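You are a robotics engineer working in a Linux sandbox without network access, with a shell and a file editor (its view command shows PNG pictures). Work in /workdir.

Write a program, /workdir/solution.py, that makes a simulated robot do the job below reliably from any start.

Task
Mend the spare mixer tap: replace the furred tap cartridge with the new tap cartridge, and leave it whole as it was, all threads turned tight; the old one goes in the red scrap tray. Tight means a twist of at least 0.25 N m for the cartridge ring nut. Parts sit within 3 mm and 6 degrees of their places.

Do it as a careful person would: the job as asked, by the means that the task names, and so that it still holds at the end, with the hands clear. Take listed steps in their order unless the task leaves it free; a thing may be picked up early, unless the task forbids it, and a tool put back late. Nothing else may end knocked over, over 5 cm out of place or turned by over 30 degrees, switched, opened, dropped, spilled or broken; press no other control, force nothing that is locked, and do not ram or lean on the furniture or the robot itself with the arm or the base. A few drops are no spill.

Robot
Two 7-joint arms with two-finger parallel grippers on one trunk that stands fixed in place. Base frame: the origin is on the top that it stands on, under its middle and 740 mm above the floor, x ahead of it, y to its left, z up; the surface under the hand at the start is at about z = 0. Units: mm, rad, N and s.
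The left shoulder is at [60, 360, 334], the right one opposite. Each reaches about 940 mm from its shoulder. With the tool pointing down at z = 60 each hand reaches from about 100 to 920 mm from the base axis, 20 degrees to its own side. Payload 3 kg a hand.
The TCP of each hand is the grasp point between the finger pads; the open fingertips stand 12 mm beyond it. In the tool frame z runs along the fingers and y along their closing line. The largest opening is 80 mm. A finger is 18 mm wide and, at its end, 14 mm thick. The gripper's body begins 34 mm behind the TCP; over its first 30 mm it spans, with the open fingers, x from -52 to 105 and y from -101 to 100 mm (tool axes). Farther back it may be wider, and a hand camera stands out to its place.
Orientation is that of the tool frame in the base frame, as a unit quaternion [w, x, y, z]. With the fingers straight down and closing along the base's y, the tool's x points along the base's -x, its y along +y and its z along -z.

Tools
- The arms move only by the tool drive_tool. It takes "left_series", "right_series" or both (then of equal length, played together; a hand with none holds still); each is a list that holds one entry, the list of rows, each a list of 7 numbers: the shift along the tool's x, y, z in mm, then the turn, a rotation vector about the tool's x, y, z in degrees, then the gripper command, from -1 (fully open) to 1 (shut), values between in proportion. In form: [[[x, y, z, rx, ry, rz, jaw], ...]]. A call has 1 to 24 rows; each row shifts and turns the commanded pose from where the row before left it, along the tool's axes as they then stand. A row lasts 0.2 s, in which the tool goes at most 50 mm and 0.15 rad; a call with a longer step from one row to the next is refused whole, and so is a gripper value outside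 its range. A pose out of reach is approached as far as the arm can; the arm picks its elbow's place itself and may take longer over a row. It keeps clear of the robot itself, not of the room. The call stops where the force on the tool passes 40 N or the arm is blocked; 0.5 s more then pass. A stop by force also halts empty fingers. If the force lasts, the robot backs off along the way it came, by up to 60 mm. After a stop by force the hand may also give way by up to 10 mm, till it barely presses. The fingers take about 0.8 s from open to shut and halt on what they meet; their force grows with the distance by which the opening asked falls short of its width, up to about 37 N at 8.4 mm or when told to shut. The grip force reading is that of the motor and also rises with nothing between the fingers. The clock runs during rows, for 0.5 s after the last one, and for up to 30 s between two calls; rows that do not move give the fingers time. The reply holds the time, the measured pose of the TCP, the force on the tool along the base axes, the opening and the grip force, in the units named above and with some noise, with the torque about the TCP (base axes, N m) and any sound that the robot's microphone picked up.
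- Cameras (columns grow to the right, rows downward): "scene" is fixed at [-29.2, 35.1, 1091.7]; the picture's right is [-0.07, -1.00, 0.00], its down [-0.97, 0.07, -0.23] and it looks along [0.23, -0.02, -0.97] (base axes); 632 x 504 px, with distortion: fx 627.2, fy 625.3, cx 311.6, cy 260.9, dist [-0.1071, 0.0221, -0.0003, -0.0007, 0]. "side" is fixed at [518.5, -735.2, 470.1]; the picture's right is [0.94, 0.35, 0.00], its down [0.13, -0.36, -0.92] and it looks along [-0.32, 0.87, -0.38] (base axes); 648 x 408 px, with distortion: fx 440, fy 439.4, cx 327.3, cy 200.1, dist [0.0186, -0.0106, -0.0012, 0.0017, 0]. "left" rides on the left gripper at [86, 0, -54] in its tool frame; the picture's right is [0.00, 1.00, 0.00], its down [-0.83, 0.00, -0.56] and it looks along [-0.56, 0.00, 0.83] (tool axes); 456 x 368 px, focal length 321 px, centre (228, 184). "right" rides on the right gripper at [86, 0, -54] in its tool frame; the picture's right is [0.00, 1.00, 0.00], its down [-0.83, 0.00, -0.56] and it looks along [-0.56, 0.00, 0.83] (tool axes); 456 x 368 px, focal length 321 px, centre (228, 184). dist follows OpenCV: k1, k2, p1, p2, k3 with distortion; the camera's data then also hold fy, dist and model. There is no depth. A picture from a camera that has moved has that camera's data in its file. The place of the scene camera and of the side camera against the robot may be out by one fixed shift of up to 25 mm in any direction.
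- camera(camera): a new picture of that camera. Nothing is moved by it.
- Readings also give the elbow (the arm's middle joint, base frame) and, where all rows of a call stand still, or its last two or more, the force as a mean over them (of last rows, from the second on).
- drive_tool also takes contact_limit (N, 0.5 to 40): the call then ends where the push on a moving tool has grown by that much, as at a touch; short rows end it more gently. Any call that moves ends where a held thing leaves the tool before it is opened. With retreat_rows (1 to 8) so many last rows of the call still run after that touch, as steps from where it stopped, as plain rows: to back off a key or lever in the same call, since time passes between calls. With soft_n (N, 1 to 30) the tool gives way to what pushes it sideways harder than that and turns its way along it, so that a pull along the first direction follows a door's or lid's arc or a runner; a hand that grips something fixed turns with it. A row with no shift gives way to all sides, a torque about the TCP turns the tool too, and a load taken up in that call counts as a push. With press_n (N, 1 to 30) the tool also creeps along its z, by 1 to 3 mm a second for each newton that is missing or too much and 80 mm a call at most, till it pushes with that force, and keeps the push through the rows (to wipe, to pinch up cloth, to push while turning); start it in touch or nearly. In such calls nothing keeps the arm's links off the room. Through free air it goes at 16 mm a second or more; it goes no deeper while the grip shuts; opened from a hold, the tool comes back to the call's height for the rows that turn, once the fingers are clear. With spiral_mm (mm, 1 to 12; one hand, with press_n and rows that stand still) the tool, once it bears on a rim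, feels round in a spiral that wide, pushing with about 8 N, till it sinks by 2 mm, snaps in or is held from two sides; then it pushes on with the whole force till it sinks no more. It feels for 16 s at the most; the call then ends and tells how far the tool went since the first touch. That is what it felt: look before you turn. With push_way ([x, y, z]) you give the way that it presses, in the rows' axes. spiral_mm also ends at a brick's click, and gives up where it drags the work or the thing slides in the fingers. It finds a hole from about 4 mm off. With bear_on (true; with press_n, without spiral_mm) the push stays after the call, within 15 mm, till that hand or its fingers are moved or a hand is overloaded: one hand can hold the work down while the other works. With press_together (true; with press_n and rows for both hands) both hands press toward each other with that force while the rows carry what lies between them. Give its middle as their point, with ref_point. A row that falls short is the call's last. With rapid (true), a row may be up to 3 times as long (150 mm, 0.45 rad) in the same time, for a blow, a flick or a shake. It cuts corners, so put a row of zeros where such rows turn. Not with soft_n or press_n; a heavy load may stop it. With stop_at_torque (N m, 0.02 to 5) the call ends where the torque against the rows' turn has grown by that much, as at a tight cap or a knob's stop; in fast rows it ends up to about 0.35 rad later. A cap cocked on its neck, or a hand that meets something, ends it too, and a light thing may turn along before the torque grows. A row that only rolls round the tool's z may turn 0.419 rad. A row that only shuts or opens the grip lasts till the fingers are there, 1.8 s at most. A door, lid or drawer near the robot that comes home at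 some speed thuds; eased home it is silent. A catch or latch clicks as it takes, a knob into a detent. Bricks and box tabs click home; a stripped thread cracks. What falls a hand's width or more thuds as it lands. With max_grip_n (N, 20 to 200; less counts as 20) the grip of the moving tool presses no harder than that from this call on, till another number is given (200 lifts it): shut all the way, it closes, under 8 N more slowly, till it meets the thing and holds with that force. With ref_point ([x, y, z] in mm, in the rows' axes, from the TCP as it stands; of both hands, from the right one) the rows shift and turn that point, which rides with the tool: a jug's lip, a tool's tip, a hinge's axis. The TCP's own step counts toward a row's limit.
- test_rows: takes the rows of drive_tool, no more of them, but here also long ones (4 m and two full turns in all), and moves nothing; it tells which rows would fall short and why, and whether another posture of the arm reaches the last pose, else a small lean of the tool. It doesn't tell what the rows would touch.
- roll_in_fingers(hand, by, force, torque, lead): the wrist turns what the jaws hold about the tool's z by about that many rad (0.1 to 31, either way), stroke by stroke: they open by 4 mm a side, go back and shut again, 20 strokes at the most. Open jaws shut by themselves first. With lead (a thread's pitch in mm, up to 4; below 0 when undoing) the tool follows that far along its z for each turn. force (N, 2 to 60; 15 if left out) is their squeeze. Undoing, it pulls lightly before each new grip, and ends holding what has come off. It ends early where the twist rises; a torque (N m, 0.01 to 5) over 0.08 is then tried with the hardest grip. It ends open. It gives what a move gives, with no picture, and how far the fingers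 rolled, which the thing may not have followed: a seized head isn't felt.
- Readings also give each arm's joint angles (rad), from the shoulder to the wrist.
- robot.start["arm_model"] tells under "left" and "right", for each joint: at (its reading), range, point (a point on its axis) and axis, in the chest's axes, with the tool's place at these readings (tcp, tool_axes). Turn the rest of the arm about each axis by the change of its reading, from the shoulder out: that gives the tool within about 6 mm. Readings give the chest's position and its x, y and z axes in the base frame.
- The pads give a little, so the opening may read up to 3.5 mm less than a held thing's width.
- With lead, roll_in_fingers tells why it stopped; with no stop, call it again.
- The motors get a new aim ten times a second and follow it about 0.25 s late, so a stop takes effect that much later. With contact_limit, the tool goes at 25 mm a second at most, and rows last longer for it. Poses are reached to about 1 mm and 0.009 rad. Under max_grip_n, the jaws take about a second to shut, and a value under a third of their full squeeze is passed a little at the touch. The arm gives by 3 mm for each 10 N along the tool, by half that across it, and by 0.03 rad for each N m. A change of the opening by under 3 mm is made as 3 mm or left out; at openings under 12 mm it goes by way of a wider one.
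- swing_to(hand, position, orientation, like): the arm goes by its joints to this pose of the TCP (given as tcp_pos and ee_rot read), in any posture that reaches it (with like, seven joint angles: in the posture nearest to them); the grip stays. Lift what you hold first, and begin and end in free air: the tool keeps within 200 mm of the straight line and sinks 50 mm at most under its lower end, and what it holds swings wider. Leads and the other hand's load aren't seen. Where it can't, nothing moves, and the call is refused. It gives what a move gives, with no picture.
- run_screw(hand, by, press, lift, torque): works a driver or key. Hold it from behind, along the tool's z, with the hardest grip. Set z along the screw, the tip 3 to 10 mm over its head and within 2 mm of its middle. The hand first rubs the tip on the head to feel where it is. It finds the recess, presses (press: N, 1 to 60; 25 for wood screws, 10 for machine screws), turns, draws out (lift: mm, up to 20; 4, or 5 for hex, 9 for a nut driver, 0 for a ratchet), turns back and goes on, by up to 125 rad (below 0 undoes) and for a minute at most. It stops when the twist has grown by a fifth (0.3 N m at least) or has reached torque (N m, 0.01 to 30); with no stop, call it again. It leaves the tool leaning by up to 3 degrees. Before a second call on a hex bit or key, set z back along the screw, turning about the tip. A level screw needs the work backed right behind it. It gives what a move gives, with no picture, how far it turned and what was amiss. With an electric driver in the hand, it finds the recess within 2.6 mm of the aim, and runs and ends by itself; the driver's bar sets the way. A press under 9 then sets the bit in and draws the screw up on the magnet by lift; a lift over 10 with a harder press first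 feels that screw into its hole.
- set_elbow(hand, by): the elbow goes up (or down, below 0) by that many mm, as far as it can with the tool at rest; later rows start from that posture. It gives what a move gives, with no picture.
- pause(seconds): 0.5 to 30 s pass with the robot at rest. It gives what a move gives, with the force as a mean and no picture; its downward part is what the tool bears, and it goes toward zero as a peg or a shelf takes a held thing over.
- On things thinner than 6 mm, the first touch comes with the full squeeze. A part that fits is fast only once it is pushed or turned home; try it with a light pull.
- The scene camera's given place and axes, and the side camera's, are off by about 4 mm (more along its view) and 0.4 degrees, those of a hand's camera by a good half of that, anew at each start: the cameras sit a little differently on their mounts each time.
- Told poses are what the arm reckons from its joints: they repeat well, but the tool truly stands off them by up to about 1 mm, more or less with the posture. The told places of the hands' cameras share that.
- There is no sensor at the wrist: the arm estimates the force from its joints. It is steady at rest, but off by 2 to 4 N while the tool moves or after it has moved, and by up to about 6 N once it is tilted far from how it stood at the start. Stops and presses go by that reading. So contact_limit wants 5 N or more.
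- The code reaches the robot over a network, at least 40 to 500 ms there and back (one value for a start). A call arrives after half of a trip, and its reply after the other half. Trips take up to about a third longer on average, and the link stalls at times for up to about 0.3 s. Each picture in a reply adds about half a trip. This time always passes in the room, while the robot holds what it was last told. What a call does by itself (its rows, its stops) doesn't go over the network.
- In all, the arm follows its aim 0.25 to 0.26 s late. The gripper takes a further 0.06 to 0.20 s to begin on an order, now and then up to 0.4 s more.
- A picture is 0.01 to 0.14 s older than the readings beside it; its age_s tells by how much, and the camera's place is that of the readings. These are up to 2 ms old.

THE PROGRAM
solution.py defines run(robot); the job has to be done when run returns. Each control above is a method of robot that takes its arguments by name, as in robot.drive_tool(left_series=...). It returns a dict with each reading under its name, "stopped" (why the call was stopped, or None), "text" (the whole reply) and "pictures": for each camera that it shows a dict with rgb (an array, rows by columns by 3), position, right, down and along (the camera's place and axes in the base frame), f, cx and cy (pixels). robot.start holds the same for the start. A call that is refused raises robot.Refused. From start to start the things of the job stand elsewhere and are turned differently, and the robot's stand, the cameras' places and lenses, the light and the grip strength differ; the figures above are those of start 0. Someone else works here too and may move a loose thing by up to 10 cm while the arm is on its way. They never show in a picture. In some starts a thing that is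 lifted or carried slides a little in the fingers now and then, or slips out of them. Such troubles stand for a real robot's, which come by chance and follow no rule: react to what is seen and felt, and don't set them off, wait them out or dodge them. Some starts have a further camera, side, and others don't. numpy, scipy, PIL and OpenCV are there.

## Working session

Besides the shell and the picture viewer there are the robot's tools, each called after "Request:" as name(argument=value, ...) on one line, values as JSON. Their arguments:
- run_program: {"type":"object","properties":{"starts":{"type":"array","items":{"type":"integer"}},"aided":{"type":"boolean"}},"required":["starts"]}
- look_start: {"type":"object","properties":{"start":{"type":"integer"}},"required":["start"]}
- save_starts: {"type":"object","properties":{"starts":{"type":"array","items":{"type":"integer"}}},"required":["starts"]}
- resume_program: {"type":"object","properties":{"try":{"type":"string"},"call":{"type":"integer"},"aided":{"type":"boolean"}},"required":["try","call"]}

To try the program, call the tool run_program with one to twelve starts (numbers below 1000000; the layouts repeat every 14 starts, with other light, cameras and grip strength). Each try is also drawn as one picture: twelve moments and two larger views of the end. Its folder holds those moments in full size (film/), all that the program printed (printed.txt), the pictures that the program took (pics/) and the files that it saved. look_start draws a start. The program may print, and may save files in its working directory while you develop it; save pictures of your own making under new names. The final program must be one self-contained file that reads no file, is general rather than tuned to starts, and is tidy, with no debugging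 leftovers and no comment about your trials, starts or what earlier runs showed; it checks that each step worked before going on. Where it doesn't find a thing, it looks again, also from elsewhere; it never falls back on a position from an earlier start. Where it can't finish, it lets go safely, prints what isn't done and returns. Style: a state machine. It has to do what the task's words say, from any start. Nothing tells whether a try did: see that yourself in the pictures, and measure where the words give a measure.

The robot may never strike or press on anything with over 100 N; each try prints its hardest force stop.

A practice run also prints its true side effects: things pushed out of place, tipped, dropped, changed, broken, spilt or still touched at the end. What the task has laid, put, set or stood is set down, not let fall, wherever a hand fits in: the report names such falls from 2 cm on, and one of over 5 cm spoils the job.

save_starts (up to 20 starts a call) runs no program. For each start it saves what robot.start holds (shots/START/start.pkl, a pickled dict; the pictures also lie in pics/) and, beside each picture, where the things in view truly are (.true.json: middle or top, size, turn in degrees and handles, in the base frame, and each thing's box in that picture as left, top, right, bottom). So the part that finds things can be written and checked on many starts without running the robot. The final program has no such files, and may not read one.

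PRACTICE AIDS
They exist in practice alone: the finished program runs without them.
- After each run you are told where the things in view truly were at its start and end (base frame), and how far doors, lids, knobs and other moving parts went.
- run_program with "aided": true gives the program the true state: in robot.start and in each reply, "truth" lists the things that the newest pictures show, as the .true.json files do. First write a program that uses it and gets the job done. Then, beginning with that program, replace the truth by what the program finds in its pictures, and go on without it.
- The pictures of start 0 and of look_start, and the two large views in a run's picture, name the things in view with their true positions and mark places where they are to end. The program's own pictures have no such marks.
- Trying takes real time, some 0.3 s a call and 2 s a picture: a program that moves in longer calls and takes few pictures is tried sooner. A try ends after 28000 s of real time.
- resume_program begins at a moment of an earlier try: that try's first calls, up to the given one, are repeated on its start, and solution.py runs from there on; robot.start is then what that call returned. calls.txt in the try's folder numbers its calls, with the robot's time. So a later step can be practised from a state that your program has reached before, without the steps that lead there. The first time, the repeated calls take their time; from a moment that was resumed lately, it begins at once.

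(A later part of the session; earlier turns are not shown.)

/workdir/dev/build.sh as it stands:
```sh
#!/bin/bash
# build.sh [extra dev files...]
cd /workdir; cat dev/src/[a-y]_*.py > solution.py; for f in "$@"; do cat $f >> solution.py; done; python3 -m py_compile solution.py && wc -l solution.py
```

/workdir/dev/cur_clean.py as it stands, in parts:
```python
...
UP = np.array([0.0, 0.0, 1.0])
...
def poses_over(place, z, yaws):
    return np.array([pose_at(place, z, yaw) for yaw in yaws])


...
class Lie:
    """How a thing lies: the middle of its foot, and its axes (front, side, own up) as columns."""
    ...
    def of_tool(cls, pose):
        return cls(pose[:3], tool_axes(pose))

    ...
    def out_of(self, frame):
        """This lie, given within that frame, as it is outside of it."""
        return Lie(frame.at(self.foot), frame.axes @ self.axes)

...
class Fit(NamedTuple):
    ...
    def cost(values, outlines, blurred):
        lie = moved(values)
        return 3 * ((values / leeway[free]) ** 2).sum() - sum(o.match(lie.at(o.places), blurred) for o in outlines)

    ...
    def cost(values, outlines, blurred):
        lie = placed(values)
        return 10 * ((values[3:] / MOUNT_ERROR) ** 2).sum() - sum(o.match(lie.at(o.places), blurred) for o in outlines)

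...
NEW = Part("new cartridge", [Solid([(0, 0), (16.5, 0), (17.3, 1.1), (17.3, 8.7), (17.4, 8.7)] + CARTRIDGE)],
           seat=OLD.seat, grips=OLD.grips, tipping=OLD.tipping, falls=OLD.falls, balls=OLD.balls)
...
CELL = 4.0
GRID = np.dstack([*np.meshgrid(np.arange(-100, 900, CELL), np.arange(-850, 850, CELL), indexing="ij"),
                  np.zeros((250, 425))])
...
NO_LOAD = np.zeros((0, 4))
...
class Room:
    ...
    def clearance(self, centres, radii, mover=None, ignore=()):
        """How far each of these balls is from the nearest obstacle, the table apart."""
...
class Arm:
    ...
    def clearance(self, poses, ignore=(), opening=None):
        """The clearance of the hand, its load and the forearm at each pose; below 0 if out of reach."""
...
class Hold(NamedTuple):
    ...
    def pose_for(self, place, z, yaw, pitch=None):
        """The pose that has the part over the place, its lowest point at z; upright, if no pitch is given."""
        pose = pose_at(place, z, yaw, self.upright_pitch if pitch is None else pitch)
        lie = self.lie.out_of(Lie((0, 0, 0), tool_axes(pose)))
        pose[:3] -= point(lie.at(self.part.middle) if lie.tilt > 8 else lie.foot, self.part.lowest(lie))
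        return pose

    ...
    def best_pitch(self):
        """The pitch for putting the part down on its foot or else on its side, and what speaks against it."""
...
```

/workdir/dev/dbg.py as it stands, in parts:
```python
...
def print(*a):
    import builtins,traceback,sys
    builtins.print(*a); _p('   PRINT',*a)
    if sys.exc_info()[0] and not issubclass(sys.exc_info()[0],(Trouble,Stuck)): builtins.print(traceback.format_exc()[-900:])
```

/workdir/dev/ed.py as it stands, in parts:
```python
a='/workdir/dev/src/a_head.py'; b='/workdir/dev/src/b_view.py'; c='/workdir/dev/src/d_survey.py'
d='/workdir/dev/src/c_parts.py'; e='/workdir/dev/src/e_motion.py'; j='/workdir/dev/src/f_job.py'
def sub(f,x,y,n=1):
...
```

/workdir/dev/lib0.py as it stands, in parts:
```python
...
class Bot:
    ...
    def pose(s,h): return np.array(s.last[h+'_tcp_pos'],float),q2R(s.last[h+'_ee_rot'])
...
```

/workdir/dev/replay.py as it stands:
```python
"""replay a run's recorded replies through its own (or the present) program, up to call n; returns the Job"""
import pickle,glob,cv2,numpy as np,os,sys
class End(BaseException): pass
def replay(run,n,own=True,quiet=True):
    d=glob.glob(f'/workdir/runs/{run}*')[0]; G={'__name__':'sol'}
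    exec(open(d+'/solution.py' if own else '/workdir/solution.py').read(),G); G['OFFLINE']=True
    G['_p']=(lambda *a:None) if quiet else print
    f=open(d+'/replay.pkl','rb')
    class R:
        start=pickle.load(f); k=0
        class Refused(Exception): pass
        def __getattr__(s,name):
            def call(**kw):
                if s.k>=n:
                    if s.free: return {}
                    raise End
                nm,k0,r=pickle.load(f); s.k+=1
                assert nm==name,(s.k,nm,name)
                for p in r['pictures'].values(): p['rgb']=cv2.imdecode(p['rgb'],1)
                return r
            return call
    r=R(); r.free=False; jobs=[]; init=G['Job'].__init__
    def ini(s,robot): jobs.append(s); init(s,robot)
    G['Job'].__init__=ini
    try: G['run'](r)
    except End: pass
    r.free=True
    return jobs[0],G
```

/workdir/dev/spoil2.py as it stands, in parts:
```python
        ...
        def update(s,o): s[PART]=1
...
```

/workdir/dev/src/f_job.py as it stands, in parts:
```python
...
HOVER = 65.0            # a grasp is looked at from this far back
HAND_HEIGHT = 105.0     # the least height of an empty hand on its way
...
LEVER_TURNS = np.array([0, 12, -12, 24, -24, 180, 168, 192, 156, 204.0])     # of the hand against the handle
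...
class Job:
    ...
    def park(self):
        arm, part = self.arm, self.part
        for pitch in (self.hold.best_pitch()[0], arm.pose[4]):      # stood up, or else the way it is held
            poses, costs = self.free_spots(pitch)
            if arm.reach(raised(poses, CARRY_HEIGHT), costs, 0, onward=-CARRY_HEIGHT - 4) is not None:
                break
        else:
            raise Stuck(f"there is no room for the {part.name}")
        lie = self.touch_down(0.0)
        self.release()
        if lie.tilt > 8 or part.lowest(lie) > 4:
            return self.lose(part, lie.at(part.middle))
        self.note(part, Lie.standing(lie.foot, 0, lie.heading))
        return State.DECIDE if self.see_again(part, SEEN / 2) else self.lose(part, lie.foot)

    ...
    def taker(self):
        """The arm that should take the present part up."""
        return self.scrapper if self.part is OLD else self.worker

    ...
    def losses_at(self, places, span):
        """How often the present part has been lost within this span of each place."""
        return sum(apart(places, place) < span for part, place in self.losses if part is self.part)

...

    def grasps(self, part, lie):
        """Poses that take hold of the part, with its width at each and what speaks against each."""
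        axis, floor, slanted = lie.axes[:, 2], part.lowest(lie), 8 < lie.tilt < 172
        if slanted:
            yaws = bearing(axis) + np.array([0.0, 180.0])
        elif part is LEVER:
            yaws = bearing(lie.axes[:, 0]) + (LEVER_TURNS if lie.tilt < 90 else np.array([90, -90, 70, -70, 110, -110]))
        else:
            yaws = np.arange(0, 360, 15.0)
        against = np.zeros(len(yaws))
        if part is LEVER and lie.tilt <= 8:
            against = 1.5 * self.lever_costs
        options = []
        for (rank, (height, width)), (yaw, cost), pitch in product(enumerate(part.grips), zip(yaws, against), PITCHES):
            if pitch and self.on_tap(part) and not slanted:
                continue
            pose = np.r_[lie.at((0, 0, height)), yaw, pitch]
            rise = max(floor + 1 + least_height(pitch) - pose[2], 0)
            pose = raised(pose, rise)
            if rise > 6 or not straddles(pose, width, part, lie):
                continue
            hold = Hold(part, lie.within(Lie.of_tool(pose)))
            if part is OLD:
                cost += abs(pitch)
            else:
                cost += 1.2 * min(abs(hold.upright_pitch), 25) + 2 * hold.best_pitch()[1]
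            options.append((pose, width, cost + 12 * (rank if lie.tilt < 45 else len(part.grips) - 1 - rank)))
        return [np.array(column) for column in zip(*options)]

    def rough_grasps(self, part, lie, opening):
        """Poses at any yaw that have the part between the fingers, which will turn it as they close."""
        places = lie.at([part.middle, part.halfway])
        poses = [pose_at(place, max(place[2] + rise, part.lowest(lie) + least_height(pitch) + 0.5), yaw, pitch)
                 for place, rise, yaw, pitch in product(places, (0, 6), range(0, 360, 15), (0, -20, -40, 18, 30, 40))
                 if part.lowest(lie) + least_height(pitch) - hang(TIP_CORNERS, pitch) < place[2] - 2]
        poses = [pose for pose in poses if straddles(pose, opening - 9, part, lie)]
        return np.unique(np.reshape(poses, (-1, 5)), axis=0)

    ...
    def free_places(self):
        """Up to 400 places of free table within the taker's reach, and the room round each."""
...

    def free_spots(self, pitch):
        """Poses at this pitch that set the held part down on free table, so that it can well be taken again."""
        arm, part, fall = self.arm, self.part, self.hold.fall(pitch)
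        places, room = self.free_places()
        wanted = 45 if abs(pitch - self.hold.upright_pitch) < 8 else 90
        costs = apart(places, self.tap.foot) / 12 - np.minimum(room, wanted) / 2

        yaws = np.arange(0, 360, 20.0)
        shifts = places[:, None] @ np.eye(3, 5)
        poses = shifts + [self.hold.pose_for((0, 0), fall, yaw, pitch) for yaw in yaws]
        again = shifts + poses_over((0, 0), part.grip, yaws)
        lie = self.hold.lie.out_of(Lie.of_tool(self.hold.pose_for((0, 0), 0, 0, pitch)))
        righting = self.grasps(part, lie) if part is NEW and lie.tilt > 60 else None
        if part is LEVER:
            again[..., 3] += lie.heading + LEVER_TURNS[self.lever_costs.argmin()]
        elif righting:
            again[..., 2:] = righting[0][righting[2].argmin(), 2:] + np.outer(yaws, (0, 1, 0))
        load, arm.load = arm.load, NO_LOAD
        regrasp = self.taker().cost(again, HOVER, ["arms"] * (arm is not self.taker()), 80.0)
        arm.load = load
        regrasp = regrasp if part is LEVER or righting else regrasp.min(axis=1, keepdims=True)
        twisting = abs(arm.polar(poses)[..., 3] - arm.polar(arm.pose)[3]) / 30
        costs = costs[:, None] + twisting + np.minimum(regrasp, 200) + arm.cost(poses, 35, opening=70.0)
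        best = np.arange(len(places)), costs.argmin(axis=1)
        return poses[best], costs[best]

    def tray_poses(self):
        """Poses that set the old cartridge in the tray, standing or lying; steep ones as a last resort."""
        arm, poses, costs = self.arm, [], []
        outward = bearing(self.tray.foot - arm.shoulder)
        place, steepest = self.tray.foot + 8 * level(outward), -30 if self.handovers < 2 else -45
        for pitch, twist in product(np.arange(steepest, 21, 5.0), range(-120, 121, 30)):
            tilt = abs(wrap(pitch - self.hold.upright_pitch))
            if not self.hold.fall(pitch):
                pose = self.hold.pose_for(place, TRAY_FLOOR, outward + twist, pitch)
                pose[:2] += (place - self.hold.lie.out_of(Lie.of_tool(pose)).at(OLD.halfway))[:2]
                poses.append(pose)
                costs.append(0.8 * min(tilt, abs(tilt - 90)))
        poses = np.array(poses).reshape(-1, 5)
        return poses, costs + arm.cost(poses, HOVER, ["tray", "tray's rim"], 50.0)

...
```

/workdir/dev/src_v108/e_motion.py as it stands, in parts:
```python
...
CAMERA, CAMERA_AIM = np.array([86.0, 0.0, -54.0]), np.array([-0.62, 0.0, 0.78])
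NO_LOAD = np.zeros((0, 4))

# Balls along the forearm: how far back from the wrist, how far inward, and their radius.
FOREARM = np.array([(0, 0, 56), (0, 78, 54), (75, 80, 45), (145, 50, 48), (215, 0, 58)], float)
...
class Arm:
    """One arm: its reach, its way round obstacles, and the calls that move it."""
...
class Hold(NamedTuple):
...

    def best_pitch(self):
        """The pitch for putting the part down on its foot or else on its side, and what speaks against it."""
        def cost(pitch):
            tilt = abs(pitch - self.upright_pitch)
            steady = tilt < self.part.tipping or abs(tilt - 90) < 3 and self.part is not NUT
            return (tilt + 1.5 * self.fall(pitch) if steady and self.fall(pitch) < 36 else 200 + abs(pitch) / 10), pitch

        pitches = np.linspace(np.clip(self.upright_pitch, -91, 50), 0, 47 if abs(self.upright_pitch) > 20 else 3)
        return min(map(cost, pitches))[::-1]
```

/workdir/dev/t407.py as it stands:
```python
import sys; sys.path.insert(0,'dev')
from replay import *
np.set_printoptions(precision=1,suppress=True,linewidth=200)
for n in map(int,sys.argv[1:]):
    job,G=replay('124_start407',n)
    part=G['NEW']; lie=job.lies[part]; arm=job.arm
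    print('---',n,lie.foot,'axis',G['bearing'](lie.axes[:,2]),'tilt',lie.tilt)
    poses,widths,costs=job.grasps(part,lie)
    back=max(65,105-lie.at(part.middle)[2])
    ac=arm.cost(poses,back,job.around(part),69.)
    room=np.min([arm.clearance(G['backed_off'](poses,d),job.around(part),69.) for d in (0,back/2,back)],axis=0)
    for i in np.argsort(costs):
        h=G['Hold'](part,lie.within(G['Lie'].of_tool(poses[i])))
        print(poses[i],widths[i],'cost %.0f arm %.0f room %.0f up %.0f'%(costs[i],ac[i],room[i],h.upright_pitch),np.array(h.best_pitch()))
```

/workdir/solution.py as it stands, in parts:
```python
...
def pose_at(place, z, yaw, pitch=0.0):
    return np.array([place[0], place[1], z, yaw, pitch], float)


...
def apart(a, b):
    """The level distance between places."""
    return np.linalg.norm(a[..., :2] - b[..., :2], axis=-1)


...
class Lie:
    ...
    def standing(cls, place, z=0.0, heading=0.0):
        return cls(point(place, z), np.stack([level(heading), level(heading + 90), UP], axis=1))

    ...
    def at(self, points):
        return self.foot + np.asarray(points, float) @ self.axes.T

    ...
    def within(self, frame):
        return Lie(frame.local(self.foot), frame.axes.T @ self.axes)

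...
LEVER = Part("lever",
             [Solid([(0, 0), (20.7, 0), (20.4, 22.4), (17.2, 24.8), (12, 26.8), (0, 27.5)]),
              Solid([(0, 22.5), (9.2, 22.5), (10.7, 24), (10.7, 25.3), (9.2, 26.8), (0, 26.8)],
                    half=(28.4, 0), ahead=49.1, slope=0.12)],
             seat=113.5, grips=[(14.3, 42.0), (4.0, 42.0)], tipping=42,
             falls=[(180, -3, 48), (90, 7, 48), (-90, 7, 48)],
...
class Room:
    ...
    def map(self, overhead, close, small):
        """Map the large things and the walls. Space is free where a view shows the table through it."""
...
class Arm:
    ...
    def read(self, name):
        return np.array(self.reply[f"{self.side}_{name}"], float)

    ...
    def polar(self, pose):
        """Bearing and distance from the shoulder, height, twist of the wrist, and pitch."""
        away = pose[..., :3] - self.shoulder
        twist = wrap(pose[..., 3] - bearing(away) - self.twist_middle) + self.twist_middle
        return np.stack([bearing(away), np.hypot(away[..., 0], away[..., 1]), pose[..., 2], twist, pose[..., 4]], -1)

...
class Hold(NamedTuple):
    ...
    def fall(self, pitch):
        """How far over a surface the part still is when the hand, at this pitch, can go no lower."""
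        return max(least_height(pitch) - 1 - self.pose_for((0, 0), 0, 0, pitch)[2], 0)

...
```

View /workdir/runs/124_start407/film.png

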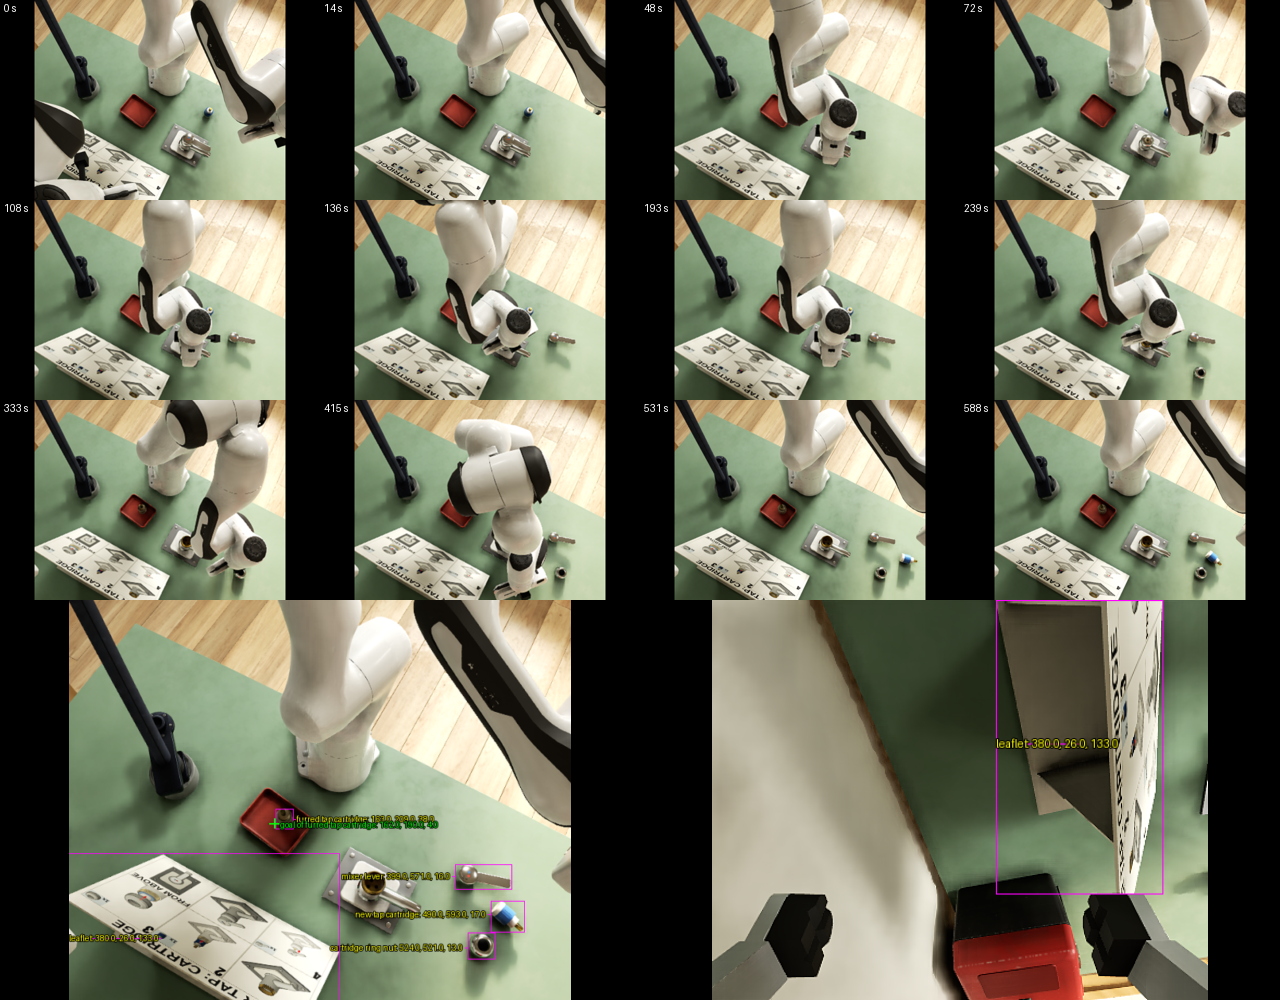

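```bash
cd /workdir; python3 dev/t407.py 262 | head -24; cat > dev/t407c.py <<'E'
import sys; sys.path.insert(0,'dev')
from replay import *
np.set_printoptions(precision=1,suppress=True,linewidth=200)
job,G=replay('124_start407',int(sys.argv[1]))
globals().update({k:v for k,v in G.items() if not k.startswith('__')})
arm=job.arm; room=job.room
img=np.zeros(GRID.shape,np.uint8)
img[...,1]=np.clip(room.clearance(GRID+15*UP,0.0,arm),0,120)*2
img[...,2]=(room.to_wall<0)*160; img[...,0]=(room.to_clutter[1]<1)*255
places,rm=job.free_places(); print(len(places),'places',GRID[0,0],GRID[-1,-1],CELL)
pitch=job.hold.best_pitch()[0]; lie=job.hold.lie.out_of(Lie.of_tool(job.hold.pose_for((0,0),0,0,pitch)))
g,w,c=job.grasps(NEW,lie); o=np.argsort(c)[:8]
yaws=np.arange(0,360,20.); shifts=places[:,None]@np.eye(3,5)
poses=shifts+[job.hold.pose_for((0,0),0,y,pitch) for y in yaws]
lay=np.isfinite(arm.cost(poses,35,opening=70.)); print('pitch',pitch,'lay finite',lay.sum(),'of',lay.size)
arm.load=NO_LOAD
for i in o:
    again=shifts+poses_over((0,0),0,yaws); again[...,2:]=g[i,2:]+np.outer(yaws,(0,1,0))
    for op in (80.,60.):
        r=arm.cost(again,HOVER,[],op); print(g[i],w[i],'cost %.0f'%c[i],'op',op,'finite',np.isfinite(r).sum(),'both',(np.isfinite(r)&lay).sum(),'min',r.min().round(),np.where(lay,r,np.inf).min().round())
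for p in places:
    a,b=((p-GRID[0,0])[:2]/CELL).astype(int); img[a,b]=255
cv2.imwrite('dev/m407.png',cv2.resize(img[::-1,::-1],None,fx=2,fy=2,interpolation=0))
E
python3 dev/t407c.py 273
```

```text
fetch: the part has slipped
Looking for the new cartridge.
mount: the part has slipped
Looking for the new cartridge.
--- 262 [495.4 338.9  17.3] axis 2.875675361336076 tilt 89.99999999999999
[515.4 339.9  22.3 182.9  36. ] 35.0 cost 30 arm inf room -54 up -54 [-54.   0.]
[515.4 339.9  17.3   2.9 -50. ] 35.0 cost 38 arm inf room -56 up 40 [36.5  3.9]
[515.4 339.9  17.3 182.9  30. ] 35.0 cost 40 arm inf room -54 up -60 [-56.1   5. ]
[548.2 341.5  17.3 182.9  22. ] 24.0 cost 42 arm inf room -54 up -68 [-68.   0.]
[548.2 341.5  17.3   2.9 -50. ] 24.0 cost 42 arm inf room -56 up 40 [40.  0.]
[548.2 341.5  17.3 182.9  12. ] 24.0 cost 42 arm inf room -54 up -78 [-78.   0.]
[548.2 341.5  22.3 182.9  36. ] 24.0 cost 42 arm inf room -56 up -54 [-54.   0.]
[548.2 341.5  17.3 182.9  30. ] 24.0 cost 42 arm inf room -54 up -60 [-60.   0.]
[548.2 341.5  17.3 182.9   0. ] 24.0 cost 48 arm inf room -28 up -90 [-88.    2.9]
[548.2 341.5  17.3   2.9 -35. ] 24.0 cost 52 arm inf room -56 up 55 [50.  5.]
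[515.4 339.9  17.3 182.9  22. ] 35.0 cost 54 arm inf room -54 up -68 [-56.2  11.8]
[545.7 341.4  17.3 182.9  30. ] 24.0 cost 54 arm inf room -54 up -60 [-60.   0.]
[545.7 341.4  17.3 182.9  12. ] 24.0 cost 54 arm inf room -54 up -78 [-78.   0.]
[545.7 341.4  22.3 182.9  36. ] 24.0 cost 54 arm inf room -56 up -54 [-54.   0.]
[545.7 341.4  17.3 182.9  22. ] 24.0 cost 54 arm inf room -54 up -68 [-68.   0.]
[545.7 341.4  17.3   2.9 -35. ] 24.0 cost 64 arm inf room -56 up 55 [50.  5.]
[515.4 339.9  17.3   2.9 -35. ] 35.0 cost 64 arm inf room -56 up 55 [38.  17.2]
[545.7 341.4  17.3 182.9   0. ] 24.0 cost 65 arm inf room -26 up -90 [-86.1   5.5]
[548.2 341.5  17.3 182.9 -12. ] 24.0 cost 68 arm inf room -22 up -102 [-89.  13.]
fetch: the part has slipped
Looking for the new cartridge.
mount: the part has slipped
Looking for the new cartridge.
344 places [-100. -850.    0.] [896. 846.   0.] 4.0
pitch 23.91304347826087 lay finite 146 of 6192
[  2.    0.   22.3 180.   36. ] 35.0 cost 30 op 80.0 finite 127 both 0 min 32.0 inf
[  2.    0.   22.3 180.   36. ] 35.0 cost 30 op 60.0 finite 128 both 0 min 32.0 inf
[  2.    0.   17.8   0.  -50. ] 35.0 cost 35 op 80.0 finite 1 both 0 min 55.0 inf
[  2.    0.   17.8   0.  -50. ] 35.0 cost 35 op 60.0 finite 1 both 0 min 55.0 inf
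[  2.    0.   17.8 180.   30. ] 35.0 cost 36 op 80.0 finite 161 both 0 min 18.0 inf
[  2.    0.   17.8 180.   30. ] 35.0 cost 36 op 60.0 finite 164 both 0 min 18.0 inf
[ 34.8   0.   22.3 180.   36. ] 24.0 cost 42 op 80.0 finite 127 both 0 min 32.0 inf
[ 34.8   0.   22.3 180.   36. ] 24.0 cost 42 op 60.0 finite 128 both 0 min 32.0 inf
[ 34.8   0.   19.    0.  -50. ] 24.0 cost 42 op 80.0 finite 1 both 0 min 53.0 inf
[ 34.8   0.   19.    0.  -50. ] 24.0 cost 42 op 60.0 finite 1 both 0 min 53.0 inf
[ 34.8   0.   19.  180.   30. ] 24.0 cost 42 op 80.0 finite 168 both 0 min 17.0 inf
[ 34.8   0.   19.  180.   30. ] 24.0 cost 42 op 60.0 finite 170 both 0 min 17.0 inf
[ 34.8   0.   19.  180.   22. ] 24.0 cost 42 op 80.0 finite 143 both 0 min 8.0 inf
[ 34.8   0.   19.  180.   22. ] 24.0 cost 42 op 60.0 finite 145 both 0 min 8.0 inf
[ 34.8   0.   19.  180.   12. ] 24.0 cost 42 op 80.0 finite 169 both 8 min 8.0 29.0
[ 34.8   0.   19.  180.   12. ] 24.0 cost 42 op 60.0 finite 184 both 9 min 8.0 27.0
```

View /workdir/dev/m407.png

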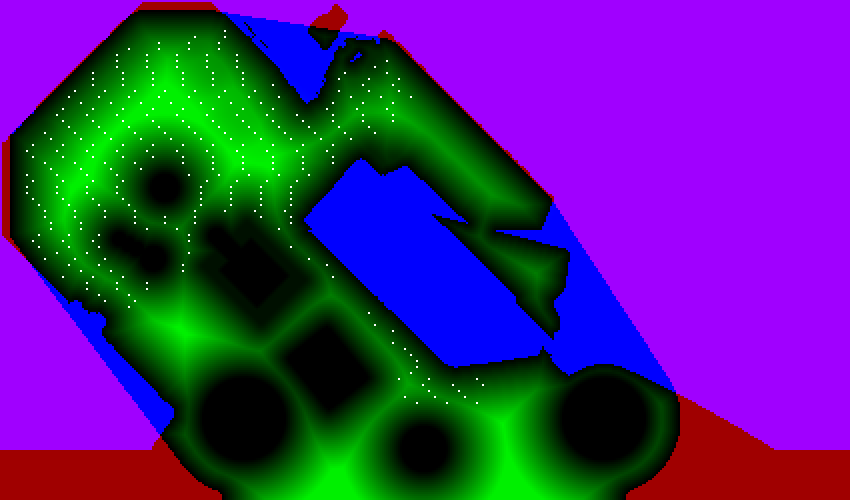

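```bash
cd /workdir; python3 - <<'E'
p='dev/src/f_job.py'; s=open(p).read()
a=s.index('    def free_spots'); b=s.index('    def tray_poses')
s=s[:a]+'''    def free_spots(self, pitch):
        """Poses at this pitch that set the held part down on free table, so that it can well be taken again."""
        arm, hold = self.arm, self.hold
        places, room = self.free_places()
        wanted = 45 if abs(pitch - hold.upright_pitch) < 8 else 90
        costs = apart(places, self.tap.foot) / 12 - np.minimum(room, wanted) / 2

        yaws, shifts = np.arange(0, 360, 20.0), places[:, None] @ np.eye(3, 5)
        poses = shifts + [hold.pose_for((0, 0), hold.fall(pitch), yaw, pitch) for yaw in yaws]
        lie = hold.lie.out_of(Lie.of_tool(hold.pose_for((0, 0), 0, 0, pitch)))
        twisting = abs(arm.polar(poses)[..., 3] - arm.polar(arm.pose)[3]) / 30
        costs = costs[:, None] + twisting + self.retaking_costs(lie, yaws, shifts) + arm.cost(poses, 35, opening=70.0)
        best = np.arange(len(places)), costs.argmin(axis=1)
        return poses[best], costs[best]

    def retaking_costs(self, lie, yaws, shifts):
        """What speaks against taking the held part up again from this lie, turned by each yaw and then shifted."""
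        arm, part = self.arm, self.part
        lying = part is NEW and lie.tilt > 60 and self.grasps(part, lie)
        if lying:
            options = [(lying[0][index], lying[2][index]) for index in np.argsort(lying[2])[:10]]
        else:
            turn = lie.heading + LEVER_TURNS[self.lever_costs.argmin()] if part is LEVER else 0
            options = [(pose_at((0, 0), part.grip, turn), 0)]
        costs, load, arm.load = 200, arm.load, NO_LOAD
        for grasp, against in options:
            poses = shifts + [np.r_[Lie.standing((0, 0), 0, yaw).at(grasp[:3]), grasp[3:] + (yaw, 0)] for yaw in yaws]
            costs = np.minimum(costs, against + self.taker().cost(poses, HOVER, ["arms"] * (arm is not self.taker()), 80))
        arm.load = load
        return costs if lying or part is LEVER else costs.min(axis=1, keepdims=True)

'''+s[b:]
open(p,'w').write(s)
E
dev/build.sh; awk 'length>120' solution.py
cat > dev/t407b.py <<'E'
import sys,time; sys.path.insert(0,'dev')
from replay import *
np.set_printoptions(precision=1,suppress=True,linewidth=200)
src=open('dev/src/f_job.py').read()
import textwrap
body=textwrap.dedent(src[src.index('    def free_spots'):src.index('    def tray_poses')])
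for n in map(int,sys.argv[2:]):
    job,G=replay(sys.argv[1],n); old=job.free_spots()
    exec(body,G); arm=job.arm; J=G['Job']; J.free_spots=G['free_spots']; J.retaking_costs=G['retaking_costs']
    for pitch in (job.hold.best_pitch()[0],arm.pose[4]):
        t0=time.time(); poses,costs=job.free_spots(pitch)
        print('---',n,job.part.name,'pitch %.0f up %.0f'%(pitch,job.hold.upright_pitch),'finite',np.isfinite(costs).sum(),'%.1fs'%(time.time()-t0),'same as before',np.allclose(old[0],poses) and np.allclose(old[1],costs))
        for i in np.argsort(costs)[:3]:
            lie=job.hold.lie.out_of(G['Lie'].of_tool(poses[i]))
            g,w,c=job.grasps(job.part,lie); hold=job.hold; load,arm.load=arm.load,G['NO_LOAD']; t=c+arm.cost(g,88,[job.part.name,'tray'],69.)
            k=t.argmin(); job.hold=G['Hold'](job.part,lie.within(G['Lie'].of_tool(g[k]))); arm.load=np.c_[job.hold.lie.at(job.part.balls[:, :3]), job.part.balls[:, 3]]
            nxt=np.isfinite(job.free_spots(job.hold.best_pitch()[0])[1]).sum(); up=job.hold.upright_pitch; job.hold=hold; arm.load=load
            print(poses[i],'%.0f'%costs[i],'next grasp',g[k],'%.0f'%c[k],'up %.0f'%up,'set-down spots',nxt)
E
grep -n "PARK" runs/124_start407/dbg.txt | head -4; python3 dev/t407b.py 124_start407 273 313 355 | grep -v "^[A-Za-z]"
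```

```text
2039 solution.py
            costs = np.minimum(costs, against + self.taker().cost(poses, HOVER, ["arms"] * (arm is not self.taker()), 80))
45:61 t66 PARK lever left
129:142 t214 PARK ring nut left
196:197 t299 PARK new cartridge left
291:273 t416 PARK new cartridge left
--- 273 new cartridge pitch 24 up 112 finite 58 12.5s same as before False
[517.8 631.9  18.3  60.   23.9] 86 next grasp [517.4 632.1  19.  240.    0. ] 45 up -88 set-down spots 1
[505.8 619.9  18.3  60.   23.9] 93 next grasp [505.4 620.1  19.  240.    0. ] 45 up -88 set-down spots 1
[482.5 672.2  18.3  80.   23.9] 95 next grasp [476.3 640.   17.8 260.    0. ] 91 up -88 set-down spots 0
--- 273 new cartridge pitch 22 up 112 finite 52 12.3s same as before False
[517.8 631.9  16.7  60.   22. ] 84 next grasp [517.4 632.1  17.4 240.    0. ] 48 up -90 set-down spots 1
[505.8 619.9  16.7  60.   22. ] 93 next grasp [505.4 620.1  17.4 240.    0. ] 48 up -90 set-down spots 1
[482.5 672.2  16.7  80.   22. ] 96 next grasp [481.6 669.8  17.3 260.  -12. ] 85 up -102 set-down spots 1
--- 313 new cartridge pitch 10 up 97 finite 65 12.8s same as before False
[513.6 591.5  17.5  60.    9.8] 85 next grasp [529.3 620.1  19.7 240.2   0. ] 43 up -87 set-down spots 1
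[536.3 580.2  17.5 100.    9.8] 94 next grasp [529.9 612.2  19.7 280.2   0. ] 43 up -87 set-down spots 1
[524.3 592.2  17.5 100.    9.8] 98 next grasp [517.9 624.2  19.7 280.2   0. ] 43 up -87 set-down spots 1
--- 313 new cartridge pitch 12 up 97 finite 65 13.5s same as before False
[513.7 591.5  18.2  60.   12. ] 85 next grasp [529.3 620.1  21.7 240.2 -12. ] 58 up -97 set-down spots 1
[536.3 580.2  18.2 100.   12. ] 95 next grasp [529.9 612.1  21.7 280.2   0. ] 42 up -85 set-down spots 1
[501.  580.   18.2  80.   12. ] 98 next grasp [505.9 612.2  21.7 260.2   0. ] 42 up -85 set-down spots 1
--- 355 new cartridge pitch -91 up -116 finite 1 2.6s same as before True
[ 138.9 -111.2   58.2  220.   -91. ] 281 next grasp [ 138.4 -109.3   52.5   39.8  -12. ] 15 up 13 set-down spots 80
[739.3  51.8  58.2   0.  -91. ] inf next grasp [738.4  50.   52.5 179.8 -12. ] 15 up 13 set-down spots 80
[739.3 111.8  58.2   0.  -91. ] inf next grasp [738.4 110.   52.5 179.8 -12. ] 15 up 13 set-down spots 80
--- 355 new cartridge pitch -25 up -116 finite 48 12.1s same as before False
[484.7 615.3  20.1 320.  -25. ] 87 next grasp [485.4 612.4  17.  319.9   0. ] 50 up -91 set-down spots 1
[507.  623.1  20.1 300.  -25. ] 90 next grasp [506.6 620.2  17.  299.9   0. ] 50 up -91 set-down spots 1
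[450.8 627.8  20.1   0.  -25. ] 95 next grasp [453.2 626.1  17.  359.9  12. ] 42 up -79 set-down spots 1
```

```bash
cd /workdir; cat > dev/t407d.py <<'E'
import sys,time; sys.path.insert(0,'dev')
from replay import *
np.set_printoptions(precision=1,suppress=True,linewidth=200)
src=open('dev/src/f_job.py').read()
import textwrap
body=textwrap.dedent(src[src.index('    def free_spots'):src.index('    def tray_poses')])
job,G=replay(sys.argv[1],int(sys.argv[2])); exec(body,G); arm=job.arm; J=G['Job']; J.free_spots=G['free_spots']; J.retaking_costs=G['retaking_costs']
lie=job.hold.lie.out_of(G['Lie'].of_tool(job.hold.pose_for((0,0),0,0,job.hold.upright_pitch+90*(-1 if job.hold.upright_pitch>0 else 1))))
g,w,c=job.grasps(job.part,lie)
for k in np.argsort(c)[:14]:
    job.hold=G['Hold'](job.part,lie.within(G['Lie'].of_tool(g[k]))); arm.load=np.c_[job.hold.lie.at(job.part.balls[:, :3]), job.part.balls[:, 3]]
    p=job.hold.best_pitch()[0]; poses,costs=job.free_spots(p)
    print(g[k],w[k],'%.0f'%c[k],'up %.0f set %.0f'%(job.hold.upright_pitch,p),'spots',np.isfinite(costs).sum(),poses[costs.argmin()],'%.0f'%costs.min())
E
python3 dev/t407d.py 124_start407 313 | grep -v "^[A-Za-z]"
```

```text
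[  2.    0.   22.3 180.2  36. ] 35.0 30 up -54 set -54 spots 1 [113.5 -74.3  20.  240.  -54. ] 252
[  2.    0.   17.3   0.2 -50. ] 35.0 38 up 40 set 37 spots 86 [439.8 468.8  21.3 260.   36.5] 48
[  2.    0.   17.3 180.2  30. ] 35.0 40 up -60 set -56 spots 1 [116.7 -68.8  21.8 240.  -56.1] 253
[ 34.8   0.1  17.3 180.2  22. ] 24.0 42 up -68 set -68 spots 2 [272.  602.   52.8 340.  -68. ] 249
[ 34.8   0.1  17.3   0.2 -50. ] 24.0 42 up 40 set 40 spots 70 [452.  494.   52.8 260.   40. ] 28
[ 34.8   0.1  17.3 180.2  12. ] 24.0 42 up -78 set -78 spots 1 [ 140.  -106.    52.8  220.   -78. ] 282
[ 34.8   0.1  22.3 180.2  36. ] 24.0 42 up -54 set -54 spots 21 [407.8 485.2  52.8  40.  -54. ] 36
[ 34.8   0.1  17.3 180.2  30. ] 24.0 42 up -60 set -60 spots 5 [464.  434.   52.8  60.  -60. ] 45
[ 34.8   0.1  17.3 180.2   0. ] 24.0 48 up -90 set -88 spots 1 [ 141.4 -104.8   54.   220.   -88. ] 287
[ 34.8   0.1  17.3   0.2 -35. ] 24.0 52 up 55 set 50 spots 9 [439.2 465.5  54.  260.   50. ] 35
[  2.    0.   17.3 180.2  22. ] 35.0 54 up -68 set -56 spots 1 [116.2 -69.6  22.9 240.  -56.2] 251
[ 32.3   0.1  17.3 180.2  30. ] 24.0 54 up -60 set -60 spots 6 [464.  434.   50.3  60.  -60. ] 46
[ 32.3   0.1  17.3 180.2  12. ] 24.0 54 up -78 set -78 spots 1 [ 140.  -106.    50.3  220.   -78. ] 282
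[ 32.3   0.1  22.3 180.2  36. ] 24.0 54 up -54 set -54 spots 14 [440.9 474.9  50.3  80.  -54. ] 39
```

```bash
cd /workdir; python3 - <<'E'
p='dev/src/f_job.py'; s=open(p).read()
def rep(a,b):
    global s
    assert s.count(a)==1,a
    s=s.replace(a,b)
rep('''        options = []
        for (rank, (height, width))''','''        options, places = [], self.free_places()[0][::2] if part is NEW and lie.tilt > 60 else None
        for (rank, (height, width))''')
rep('''2 * hold.best_pitch()[1]
''','''2 * hold.best_pitch()[1]
            if places is not None:
                cost += 60 / (1 + self.places_with_room(hold, places))
''')
rep('''    def rough_grasps(self''','''    def places_with_room(self, hold, places):
        """At how many of these places the worker has room to put a part down that it holds so."""
        poses = places[:, None] @ np.eye(3, 5) + hold.poses_down(hold.best_pitch()[0])
        return (self.worker.clearance(poses, ["arms"], 70.0) > Arm.TIGHT).any(axis=1).sum()

    def rough_grasps(self''')
a=s.index('        yaws, shifts = np.arange(0, 360, 20.0)'); b=s.index('    def tray_poses')
s=s[:a]+'''        poses = places[:, None] @ np.eye(3, 5) + hold.poses_down(pitch)
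        twisting = abs(arm.polar(poses)[..., 3] - arm.polar(arm.pose)[3]) / 30
        costs = costs[:, None] + twisting + arm.cost(poses, 35, opening=70.0)
        load, arm.load = arm.load, NO_LOAD
        costs += self.retaking_costs(hold.lie.out_of(Lie.of_tool(hold.pose_for((0, 0), 0, 0, pitch))), places)
        arm.load = load
        best = np.arange(len(places)), costs.argmin(axis=1)
        return poses[best], costs[best]

    def retaking_costs(self, lie, places):
        """What speaks against taking the part up again from this lie, moved to each place and turned by each yaw."""
        part, taker = self.part, self.taker()
        lying = part is NEW and lie.tilt > 60 and self.grasps(part, lie)
        if lying:
            options = [(lying[0][index], lying[2][index]) for index in np.argsort(lying[2])[:12]]
        else:
            turn = lie.heading + LEVER_TURNS[self.lever_costs.argmin()] if part is LEVER else 0
            options = [(pose_at((0, 0), part.grip, turn), 0)]
        costs, ignore = 200, ["arms"] * (self.arm is not taker)
        for grasp, against in options:
            poses = [np.r_[Lie.standing((0, 0), 0, yaw).at(grasp[:3]), grasp[3:] + (yaw, 0)] for yaw in PARKING_YAWS]
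            costs = np.minimum(costs, against + taker.cost(places[:, None] @ np.eye(3, 5) + poses, HOVER, ignore, 80.0))
        return costs if lying or part is LEVER else costs.min(axis=1, keepdims=True)

'''+s[b:]
open(p,'w').write(s)
p='dev/src/e_motion.py'; s=open(p).read()
rep('''    def best_pitch(self):''','''    def poses_down(self, pitch):
        """The poses at this pitch that put the part down at the origin, one for each of the PARKING_YAWS."""
        return [self.pose_for((0, 0), self.fall(pitch), yaw, pitch) for yaw in PARKING_YAWS]

    def best_pitch(self):''')
rep('''NO_LOAD = np.zeros((0, 4))
''','''NO_LOAD = np.zeros((0, 4))
PARKING_YAWS = np.arange(0, 360, 20.0)
''')
open(p,'w').write(s)
E
dev/build.sh; awk 'length>120' solution.py
cat > dev/t407b.py <<'E'
import sys,time; sys.path.insert(0,'dev')
from replay import *
np.set_printoptions(precision=1,suppress=True,linewidth=200)
src=open('dev/src/f_job.py').read(); mot=open('dev/src/e_motion.py').read()
import textwrap
body=textwrap.dedent(src[src.index('    def grasps'):src.index('    def tray_poses')])+textwrap.dedent(mot[mot.index('    def poses_down'):mot.index('    def best_pitch')])
for n in map(int,sys.argv[2:]):
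    job,G=replay(sys.argv[1],n); old=job.free_spots(); G['PARKING_YAWS']=np.arange(0,360,20.)
    exec(body,G); arm=job.arm; J=G['Job']; G['Hold'].poses_down=G['poses_down']
    for k in 'grasps places_with_room free_spots retaking_costs'.split(): setattr(J,k,G[k])
    pitch=job.hold.best_pitch()[0]
    for step in range(4):
        t0=time.time(); poses,costs=job.free_spots(pitch); i=costs.argmin()
        print('---',n,job.part.name,'pitch %.0f up %.0f'%(pitch,job.hold.upright_pitch),'finite',np.isfinite(costs).sum(),poses[i],'%.0f'%costs[i],'%.1fs'%(time.time()-t0),'same as before',np.allclose(old[0],poses) and np.allclose(old[1],costs))
        if costs[i]>230 and step: pitch=last; poses,costs=job.free_spots(pitch); i=costs.argmin(); print('--- fallback',pitch,poses[i],'%.0f'%costs[i])
        lie=job.hold.lie.out_of(G['Lie'].of_tool(poses[i]))
        if lie.tilt<30: break
        arm.load=G['NO_LOAD']; t0=time.time(); g,w,c=job.grasps(job.part,lie); t=c+arm.cost(g,88,[job.part.name,'tray'],69.); k=t.argmin()
        job.hold=G['Hold'](job.part,lie.within(G['Lie'].of_tool(g[k]))); arm.load=np.c_[job.hold.lie.at(job.part.balls[:, :3]), job.part.balls[:, 3]]
        print('      grasp',g[k],w[k],'%.0f'%c[k],'%.1fs'%(time.time()-t0)); last=g[k,4]; pitch=job.hold.best_pitch()[0]
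E
python3 dev/t407b.py 124_start407 61 142 197 273 313 | grep -v "^[A-Za-z]"; cat dev/exp_lay.py dev/exp_lie.py
```

```text
2051 solution.py
--- 61 lever pitch -0 up -0 finite 70 [381.1 540.9  14.2  60.   -0.1] -1 2.2s same as before True
--- 142 ring nut pitch 0 up 0 finite 57 [524.1 517.   14.4  20.    0.3] 3 2.2s same as before True
--- 197 new cartridge pitch -51 up -51 finite 24 [464.2 458.2  50.3  80.  -50.6] 29 2.4s same as before True
--- 273 new cartridge pitch 24 up 112 finite 58 [574.4 387.3  18.3 320.   23.9] 188 21.9s same as before False
      grasp [549.5 408.7  17.8 -40.   22. ] 35.0 206 7.6s
--- 273 new cartridge pitch 23 up 110 finite 80 [501.  600.3  18.1 300.   22.8] 143 21.0s same as before False
      grasp [517.4 571.9  19.7 120.    0. ] 24.0 73 7.1s
--- 273 new cartridge pitch -87 up -87 finite 1 [ 140.  -106.    53.3  220.   -87.2] 284 2.3s same as before False
--- fallback 0.0 [545.4 615.7  19.7  40.    0. ] 72
      grasp [545.4 615.7  19.7  40.   30. ] 24.0 46 7.5s
--- 273 new cartridge pitch -57 up -57 finite 13 [392.  470.   52.8  60.  -57.2] 35 2.2s same as before False
--- 313 new cartridge pitch 10 up 97 finite 65 [537.2 408.1  17.5 320.    9.8] 188 21.7s same as before False
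      grasp [537.5 408.7  18.1 -39.8  12. ] 35.0 206 6.8s
--- 313 new cartridge pitch 12 up 99 finite 66 [537.5 408.7  18.1 320.   12. ] 188 21.7s same as before False
      grasp [537.5 408.7  18.1 -40.   12. ] 35.0 206 7.6s
--- 313 new cartridge pitch 12 up 99 finite 66 [537.5 408.7  18.1 320.   12. ] 188 22.1s same as before False
      grasp [537.5 408.7  18.1 -40.   12. ] 35.0 206 7.4s
--- 313 new cartridge pitch 12 up 99 finite 66 [537.5 408.7  18.1 320.   12. ] 188 21.1s same as before False
      grasp [537.5 408.7  18.1 -40.   12. ] 35.0 206 7.1s

# lay the lever down on its side or on its top again and again, and let the program stand it up
_mt=Job.mount; _n=[0]; _rng=np.random.default_rng(5)
def _mount(J):
    if J.part is LEVER and abs(J.hold.upright_pitch)<14 and _n[0]<10:
        _n[0]+=1; arm=J.arm
        places,room=J.free_places(); places=places[np.argsort(-room)[:40]]
        P=np.array([J.hold.pose_for(p,_rng.uniform(60,110),y,_rng.uniform(-60,-35)) for p in places[_rng.permutation(len(places))[:6]] for y in range(0,360,30)])
        pose=arm.reach(P,arm.cost(P,0)+_rng.uniform(0,30,len(P)),0); _p('   DROPPED',J.part.name,pose)
        if pose is not None:
            arm.call('drive_tool',**arm.series(np.array([arm.pose]*6),[arm.grip+4]*3+[0]*3)); raise Trouble('dropped')
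    return _mt(J)
Job.mount=_mount; Job.TROUBLES=40; Job.STEPS=400

# ---- dev only: topple the old cartridge on the bench first, and end once it is in the tray
_scrap=Job.scrap; _done=[0]
def _lie(J):
    arm=J.arm
    if _done[0]<3 and abs(J.hold.upright_pitch)<30:
        _done[0]+=1; rng=np.random.default_rng(int(J.robot.start['pictures']['scene']['rgb'].sum())+_done[0])
        places,room=J.free_places(); places=places[np.argsort(-room)[:60]]
        P=np.array([J.hold.pose_for(p,rng.uniform(15,30),y,rng.uniform(-50,-38)) for p in places[rng.permutation(len(places))[:8]] for y in range(0,360,30)])
        pose=arm.reach(P,arm.cost(P,0)+rng.uniform(0,30,len(P)),0); _p('   DROPPED',pose)
        if pose is not None:
            arm.call('drive_tool',**arm.series(np.array([arm.pose]*6),[arm.grip+4]*3+[0]*3)); raise Trouble('toppled on purpose')
    r=_scrap(J)
    return State.DONE if J.scrapped else r
Job.scrap=_lie
```

```bash
cd /workdir; python3 - <<'E'
p='dev/src/f_job.py'; s=open(p).read()
def rep(a,b):
    global s
    assert s.count(a)==1,a
    s=s.replace(a,b)
rep('''np.minimum(room, wanted) / 2

''','''np.minimum(room, wanted) / 2 + 25 * self.losses_at(places, 40)

''')
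rep('''        load, arm.load = arm.load, NO_LOAD
        costs += self.retaking_costs(hold.lie.out_of(Lie.of_tool(hold.pose_for((0, 0), 0, 0, pitch))), places)
''','''        lie, usable = hold.lie.out_of(Lie.of_tool(hold.pose_for((0, 0), 0, 0, pitch))), np.isfinite(costs).any(axis=1)
        load, arm.load = arm.load, NO_LOAD
        costs[usable] += self.retaking_costs(lie, places[usable])
''')
rep('''            options = [(lying[0][index], lying[2][index]) for index in np.argsort(lying[2])[:12]]
''','''            grasps, _, against = lying
            righting = [index for index in np.argsort(against) if against[index] < 150]
            options = {tuple(grasps[index, 3:]): (grasps[index], against[index]) for index in righting[::-1]}.values()
''')
rep('''        costs, ignore = 200, ["arms"] * (self.arm is not taker)
        for grasp, against in options:
''','''        costs, ignore = np.full((len(places), 1), 200.0), ["arms"] * (self.arm is not taker)
        for grasp, cost in options:
''')
rep("np.minimum(costs, against + taker.cost(","np.minimum(costs, cost + taker.cost(")
rep('''            if places is not None:
''','''            if places is not None and cost < 150:
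''')
open(p,'w').write(s)
E
dev/build.sh; awk 'length>120' solution.py; python3 dev/t407b.py 124_start407 61 142 197 273 313 | grep -v "^[A-Za-z]"; python3 - <<'E'
import sys; sys.path.insert(0,'dev')
from replay import *
job,G=replay('124_start407',197)
print(job.arm.cost(np.zeros((0,18,5)),65.0,[],80.0).shape)
E
```

```text
2054 solution.py
--- 61 lever pitch -0 up -0 finite 70 [381.1 540.9  14.2  60.   -0.1] -1 1.4s same as before True
--- 142 ring nut pitch 0 up 0 finite 57 [524.1 517.   14.4  20.    0.3] 3 1.4s same as before True
--- 197 new cartridge pitch -51 up -51 finite 24 [464.2 458.2  50.3  80.  -50.6] 29 1.3s same as before True
--- 273 new cartridge pitch 24 up 112 finite 58 [517.8 631.9  18.3  60.   23.9] 116 8.1s same as before False
      grasp [517.4 632.1  19.  240.    0. ] 24.0 75 5.0s
--- 273 new cartridge pitch -88 up -88 finite 1 [ 140.  -106.    53.9  220.   -88. ] 284 1.2s same as before False
--- fallback 0.0 [545.4 615.6  19.   40.    0. ] 74
      grasp [545.4 615.6  19.   40.   12. ] 24.0 72 4.7s
--- 273 new cartridge pitch -76 up -76 finite 0 [  92.  -106.    52.8    0.   -76. ] inf 1.1s same as before False
--- fallback 12.0 [545.4 384.4  19.  320.   12. ] 64
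      grasp [545.4 384.4  19.  320.   30. ] 24.0 47 5.0s
--- 273 new cartridge pitch -58 up -58 finite 11 [392.  470.   52.8  60.  -58. ] 35 1.4s same as before False
--- 313 new cartridge pitch 10 up 97 finite 65 [513.6 591.5  17.5  60.    9.8] 115 7.8s same as before False
      grasp [529.3 620.1  19.7 240.2   0. ] 24.0 73 4.4s
--- 313 new cartridge pitch -87 up -87 finite 1 [ 140.  -106.    53.2  220.   -87.2] 286 1.1s same as before False
--- fallback 0.0 [506.6 619.9  19.7  60.    0. ] 76
      grasp [506.6 619.9  19.7  60.    0. ] 24.0 73 4.5s
--- 313 new cartridge pitch -87 up -87 finite 1 [ 140.  -106.    53.2  220.   -87.2] 286 1.1s same as before False
--- fallback 0.0 [506.6 619.9  19.7  60.    0. ] 76
      grasp [506.6 619.9  19.7  60.    0. ] 24.0 73 5.0s
--- 313 new cartridge pitch -87 up -87 finite 1 [ 140.  -106.    53.2  220.   -87.2] 286 1.2s same as before False
--- fallback 0.0 [506.6 619.9  19.7  60.    0. ] 76
      grasp [506.6 619.9  19.7  60.    0. ] 24.0 73 4.6s
(0, 18)
```

```bash
cd /workdir; python3 - <<'E'
p='dev/src/f_job.py'; s=open(p).read()
def rep(a,b):
    global s
    assert s.count(a)==1,a
    s=s.replace(a,b)
rep("cost += 60 / (1 + self.places_with_room(hold, places))","cost += 100 / max(self.places_with_room(hold, places), 1)")
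rep("if against[index] < 150]","if against[index] < 180]")
rep("if places is not None and cost < 150:","if places is not None and cost < 180:")
rep('''        for grasp, cost in options:
''','''        shifts, back = places[:, None] @ np.eye(3, 5), max(HOVER, HAND_HEIGHT - lie.at(part.middle)[2])
        for grasp, cost in options:
''')
rep("taker.cost(places[:, None] @ np.eye(3, 5) + poses, HOVER, ignore, 80.0))","taker.cost(shifts + poses, back, ignore, 80.0))")
open(p,'w').write(s)
E
dev/build.sh; awk 'length>120' solution.py; python3 dev/t407b.py 124_start407 61 142 197 273 313 355| grep -v "^[A-Za-z]"
```

```text
2055 solution.py
--- 61 lever pitch -0 up -0 finite 70 [381.1 540.9  14.2  60.   -0.1] -1 1.4s same as before False
--- 142 ring nut pitch 0 up 0 finite 57 [524.1 517.   14.4  20.    0.3] 5 1.3s same as before False
--- 197 new cartridge pitch -51 up -51 finite 24 [464.2 458.2  50.3  80.  -50.6] 29 1.4s same as before True
--- 273 new cartridge pitch 24 up 112 finite 58 [505.6 567.7  18.3 280.   23.9] 146 7.6s same as before False
      grasp [506.  567.7  19.  -80.  -25. ] 24.0 78 4.8s
--- 273 new cartridge pitch 50 up 63 finite 9 [412.1 463.2  55.1 240.   50. ] 45 1.2s same as before False
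--- 313 new cartridge pitch 10 up 97 finite 65 [489.2 624.1  17.5 320.    9.8] 139 7.9s same as before False
      grasp [514.7 603.7  19.7 -39.8 -12. ] 24.0 101 5.1s
--- 313 new cartridge pitch 50 up 75 finite 9 [396.6 469.2  54.8 240.   50. ] 46 1.3s same as before False
--- 355 new cartridge pitch -91 up -116 finite 1 [ 138.9 -111.2   58.2  220.   -91. ] 281 1.3s same as before True
```

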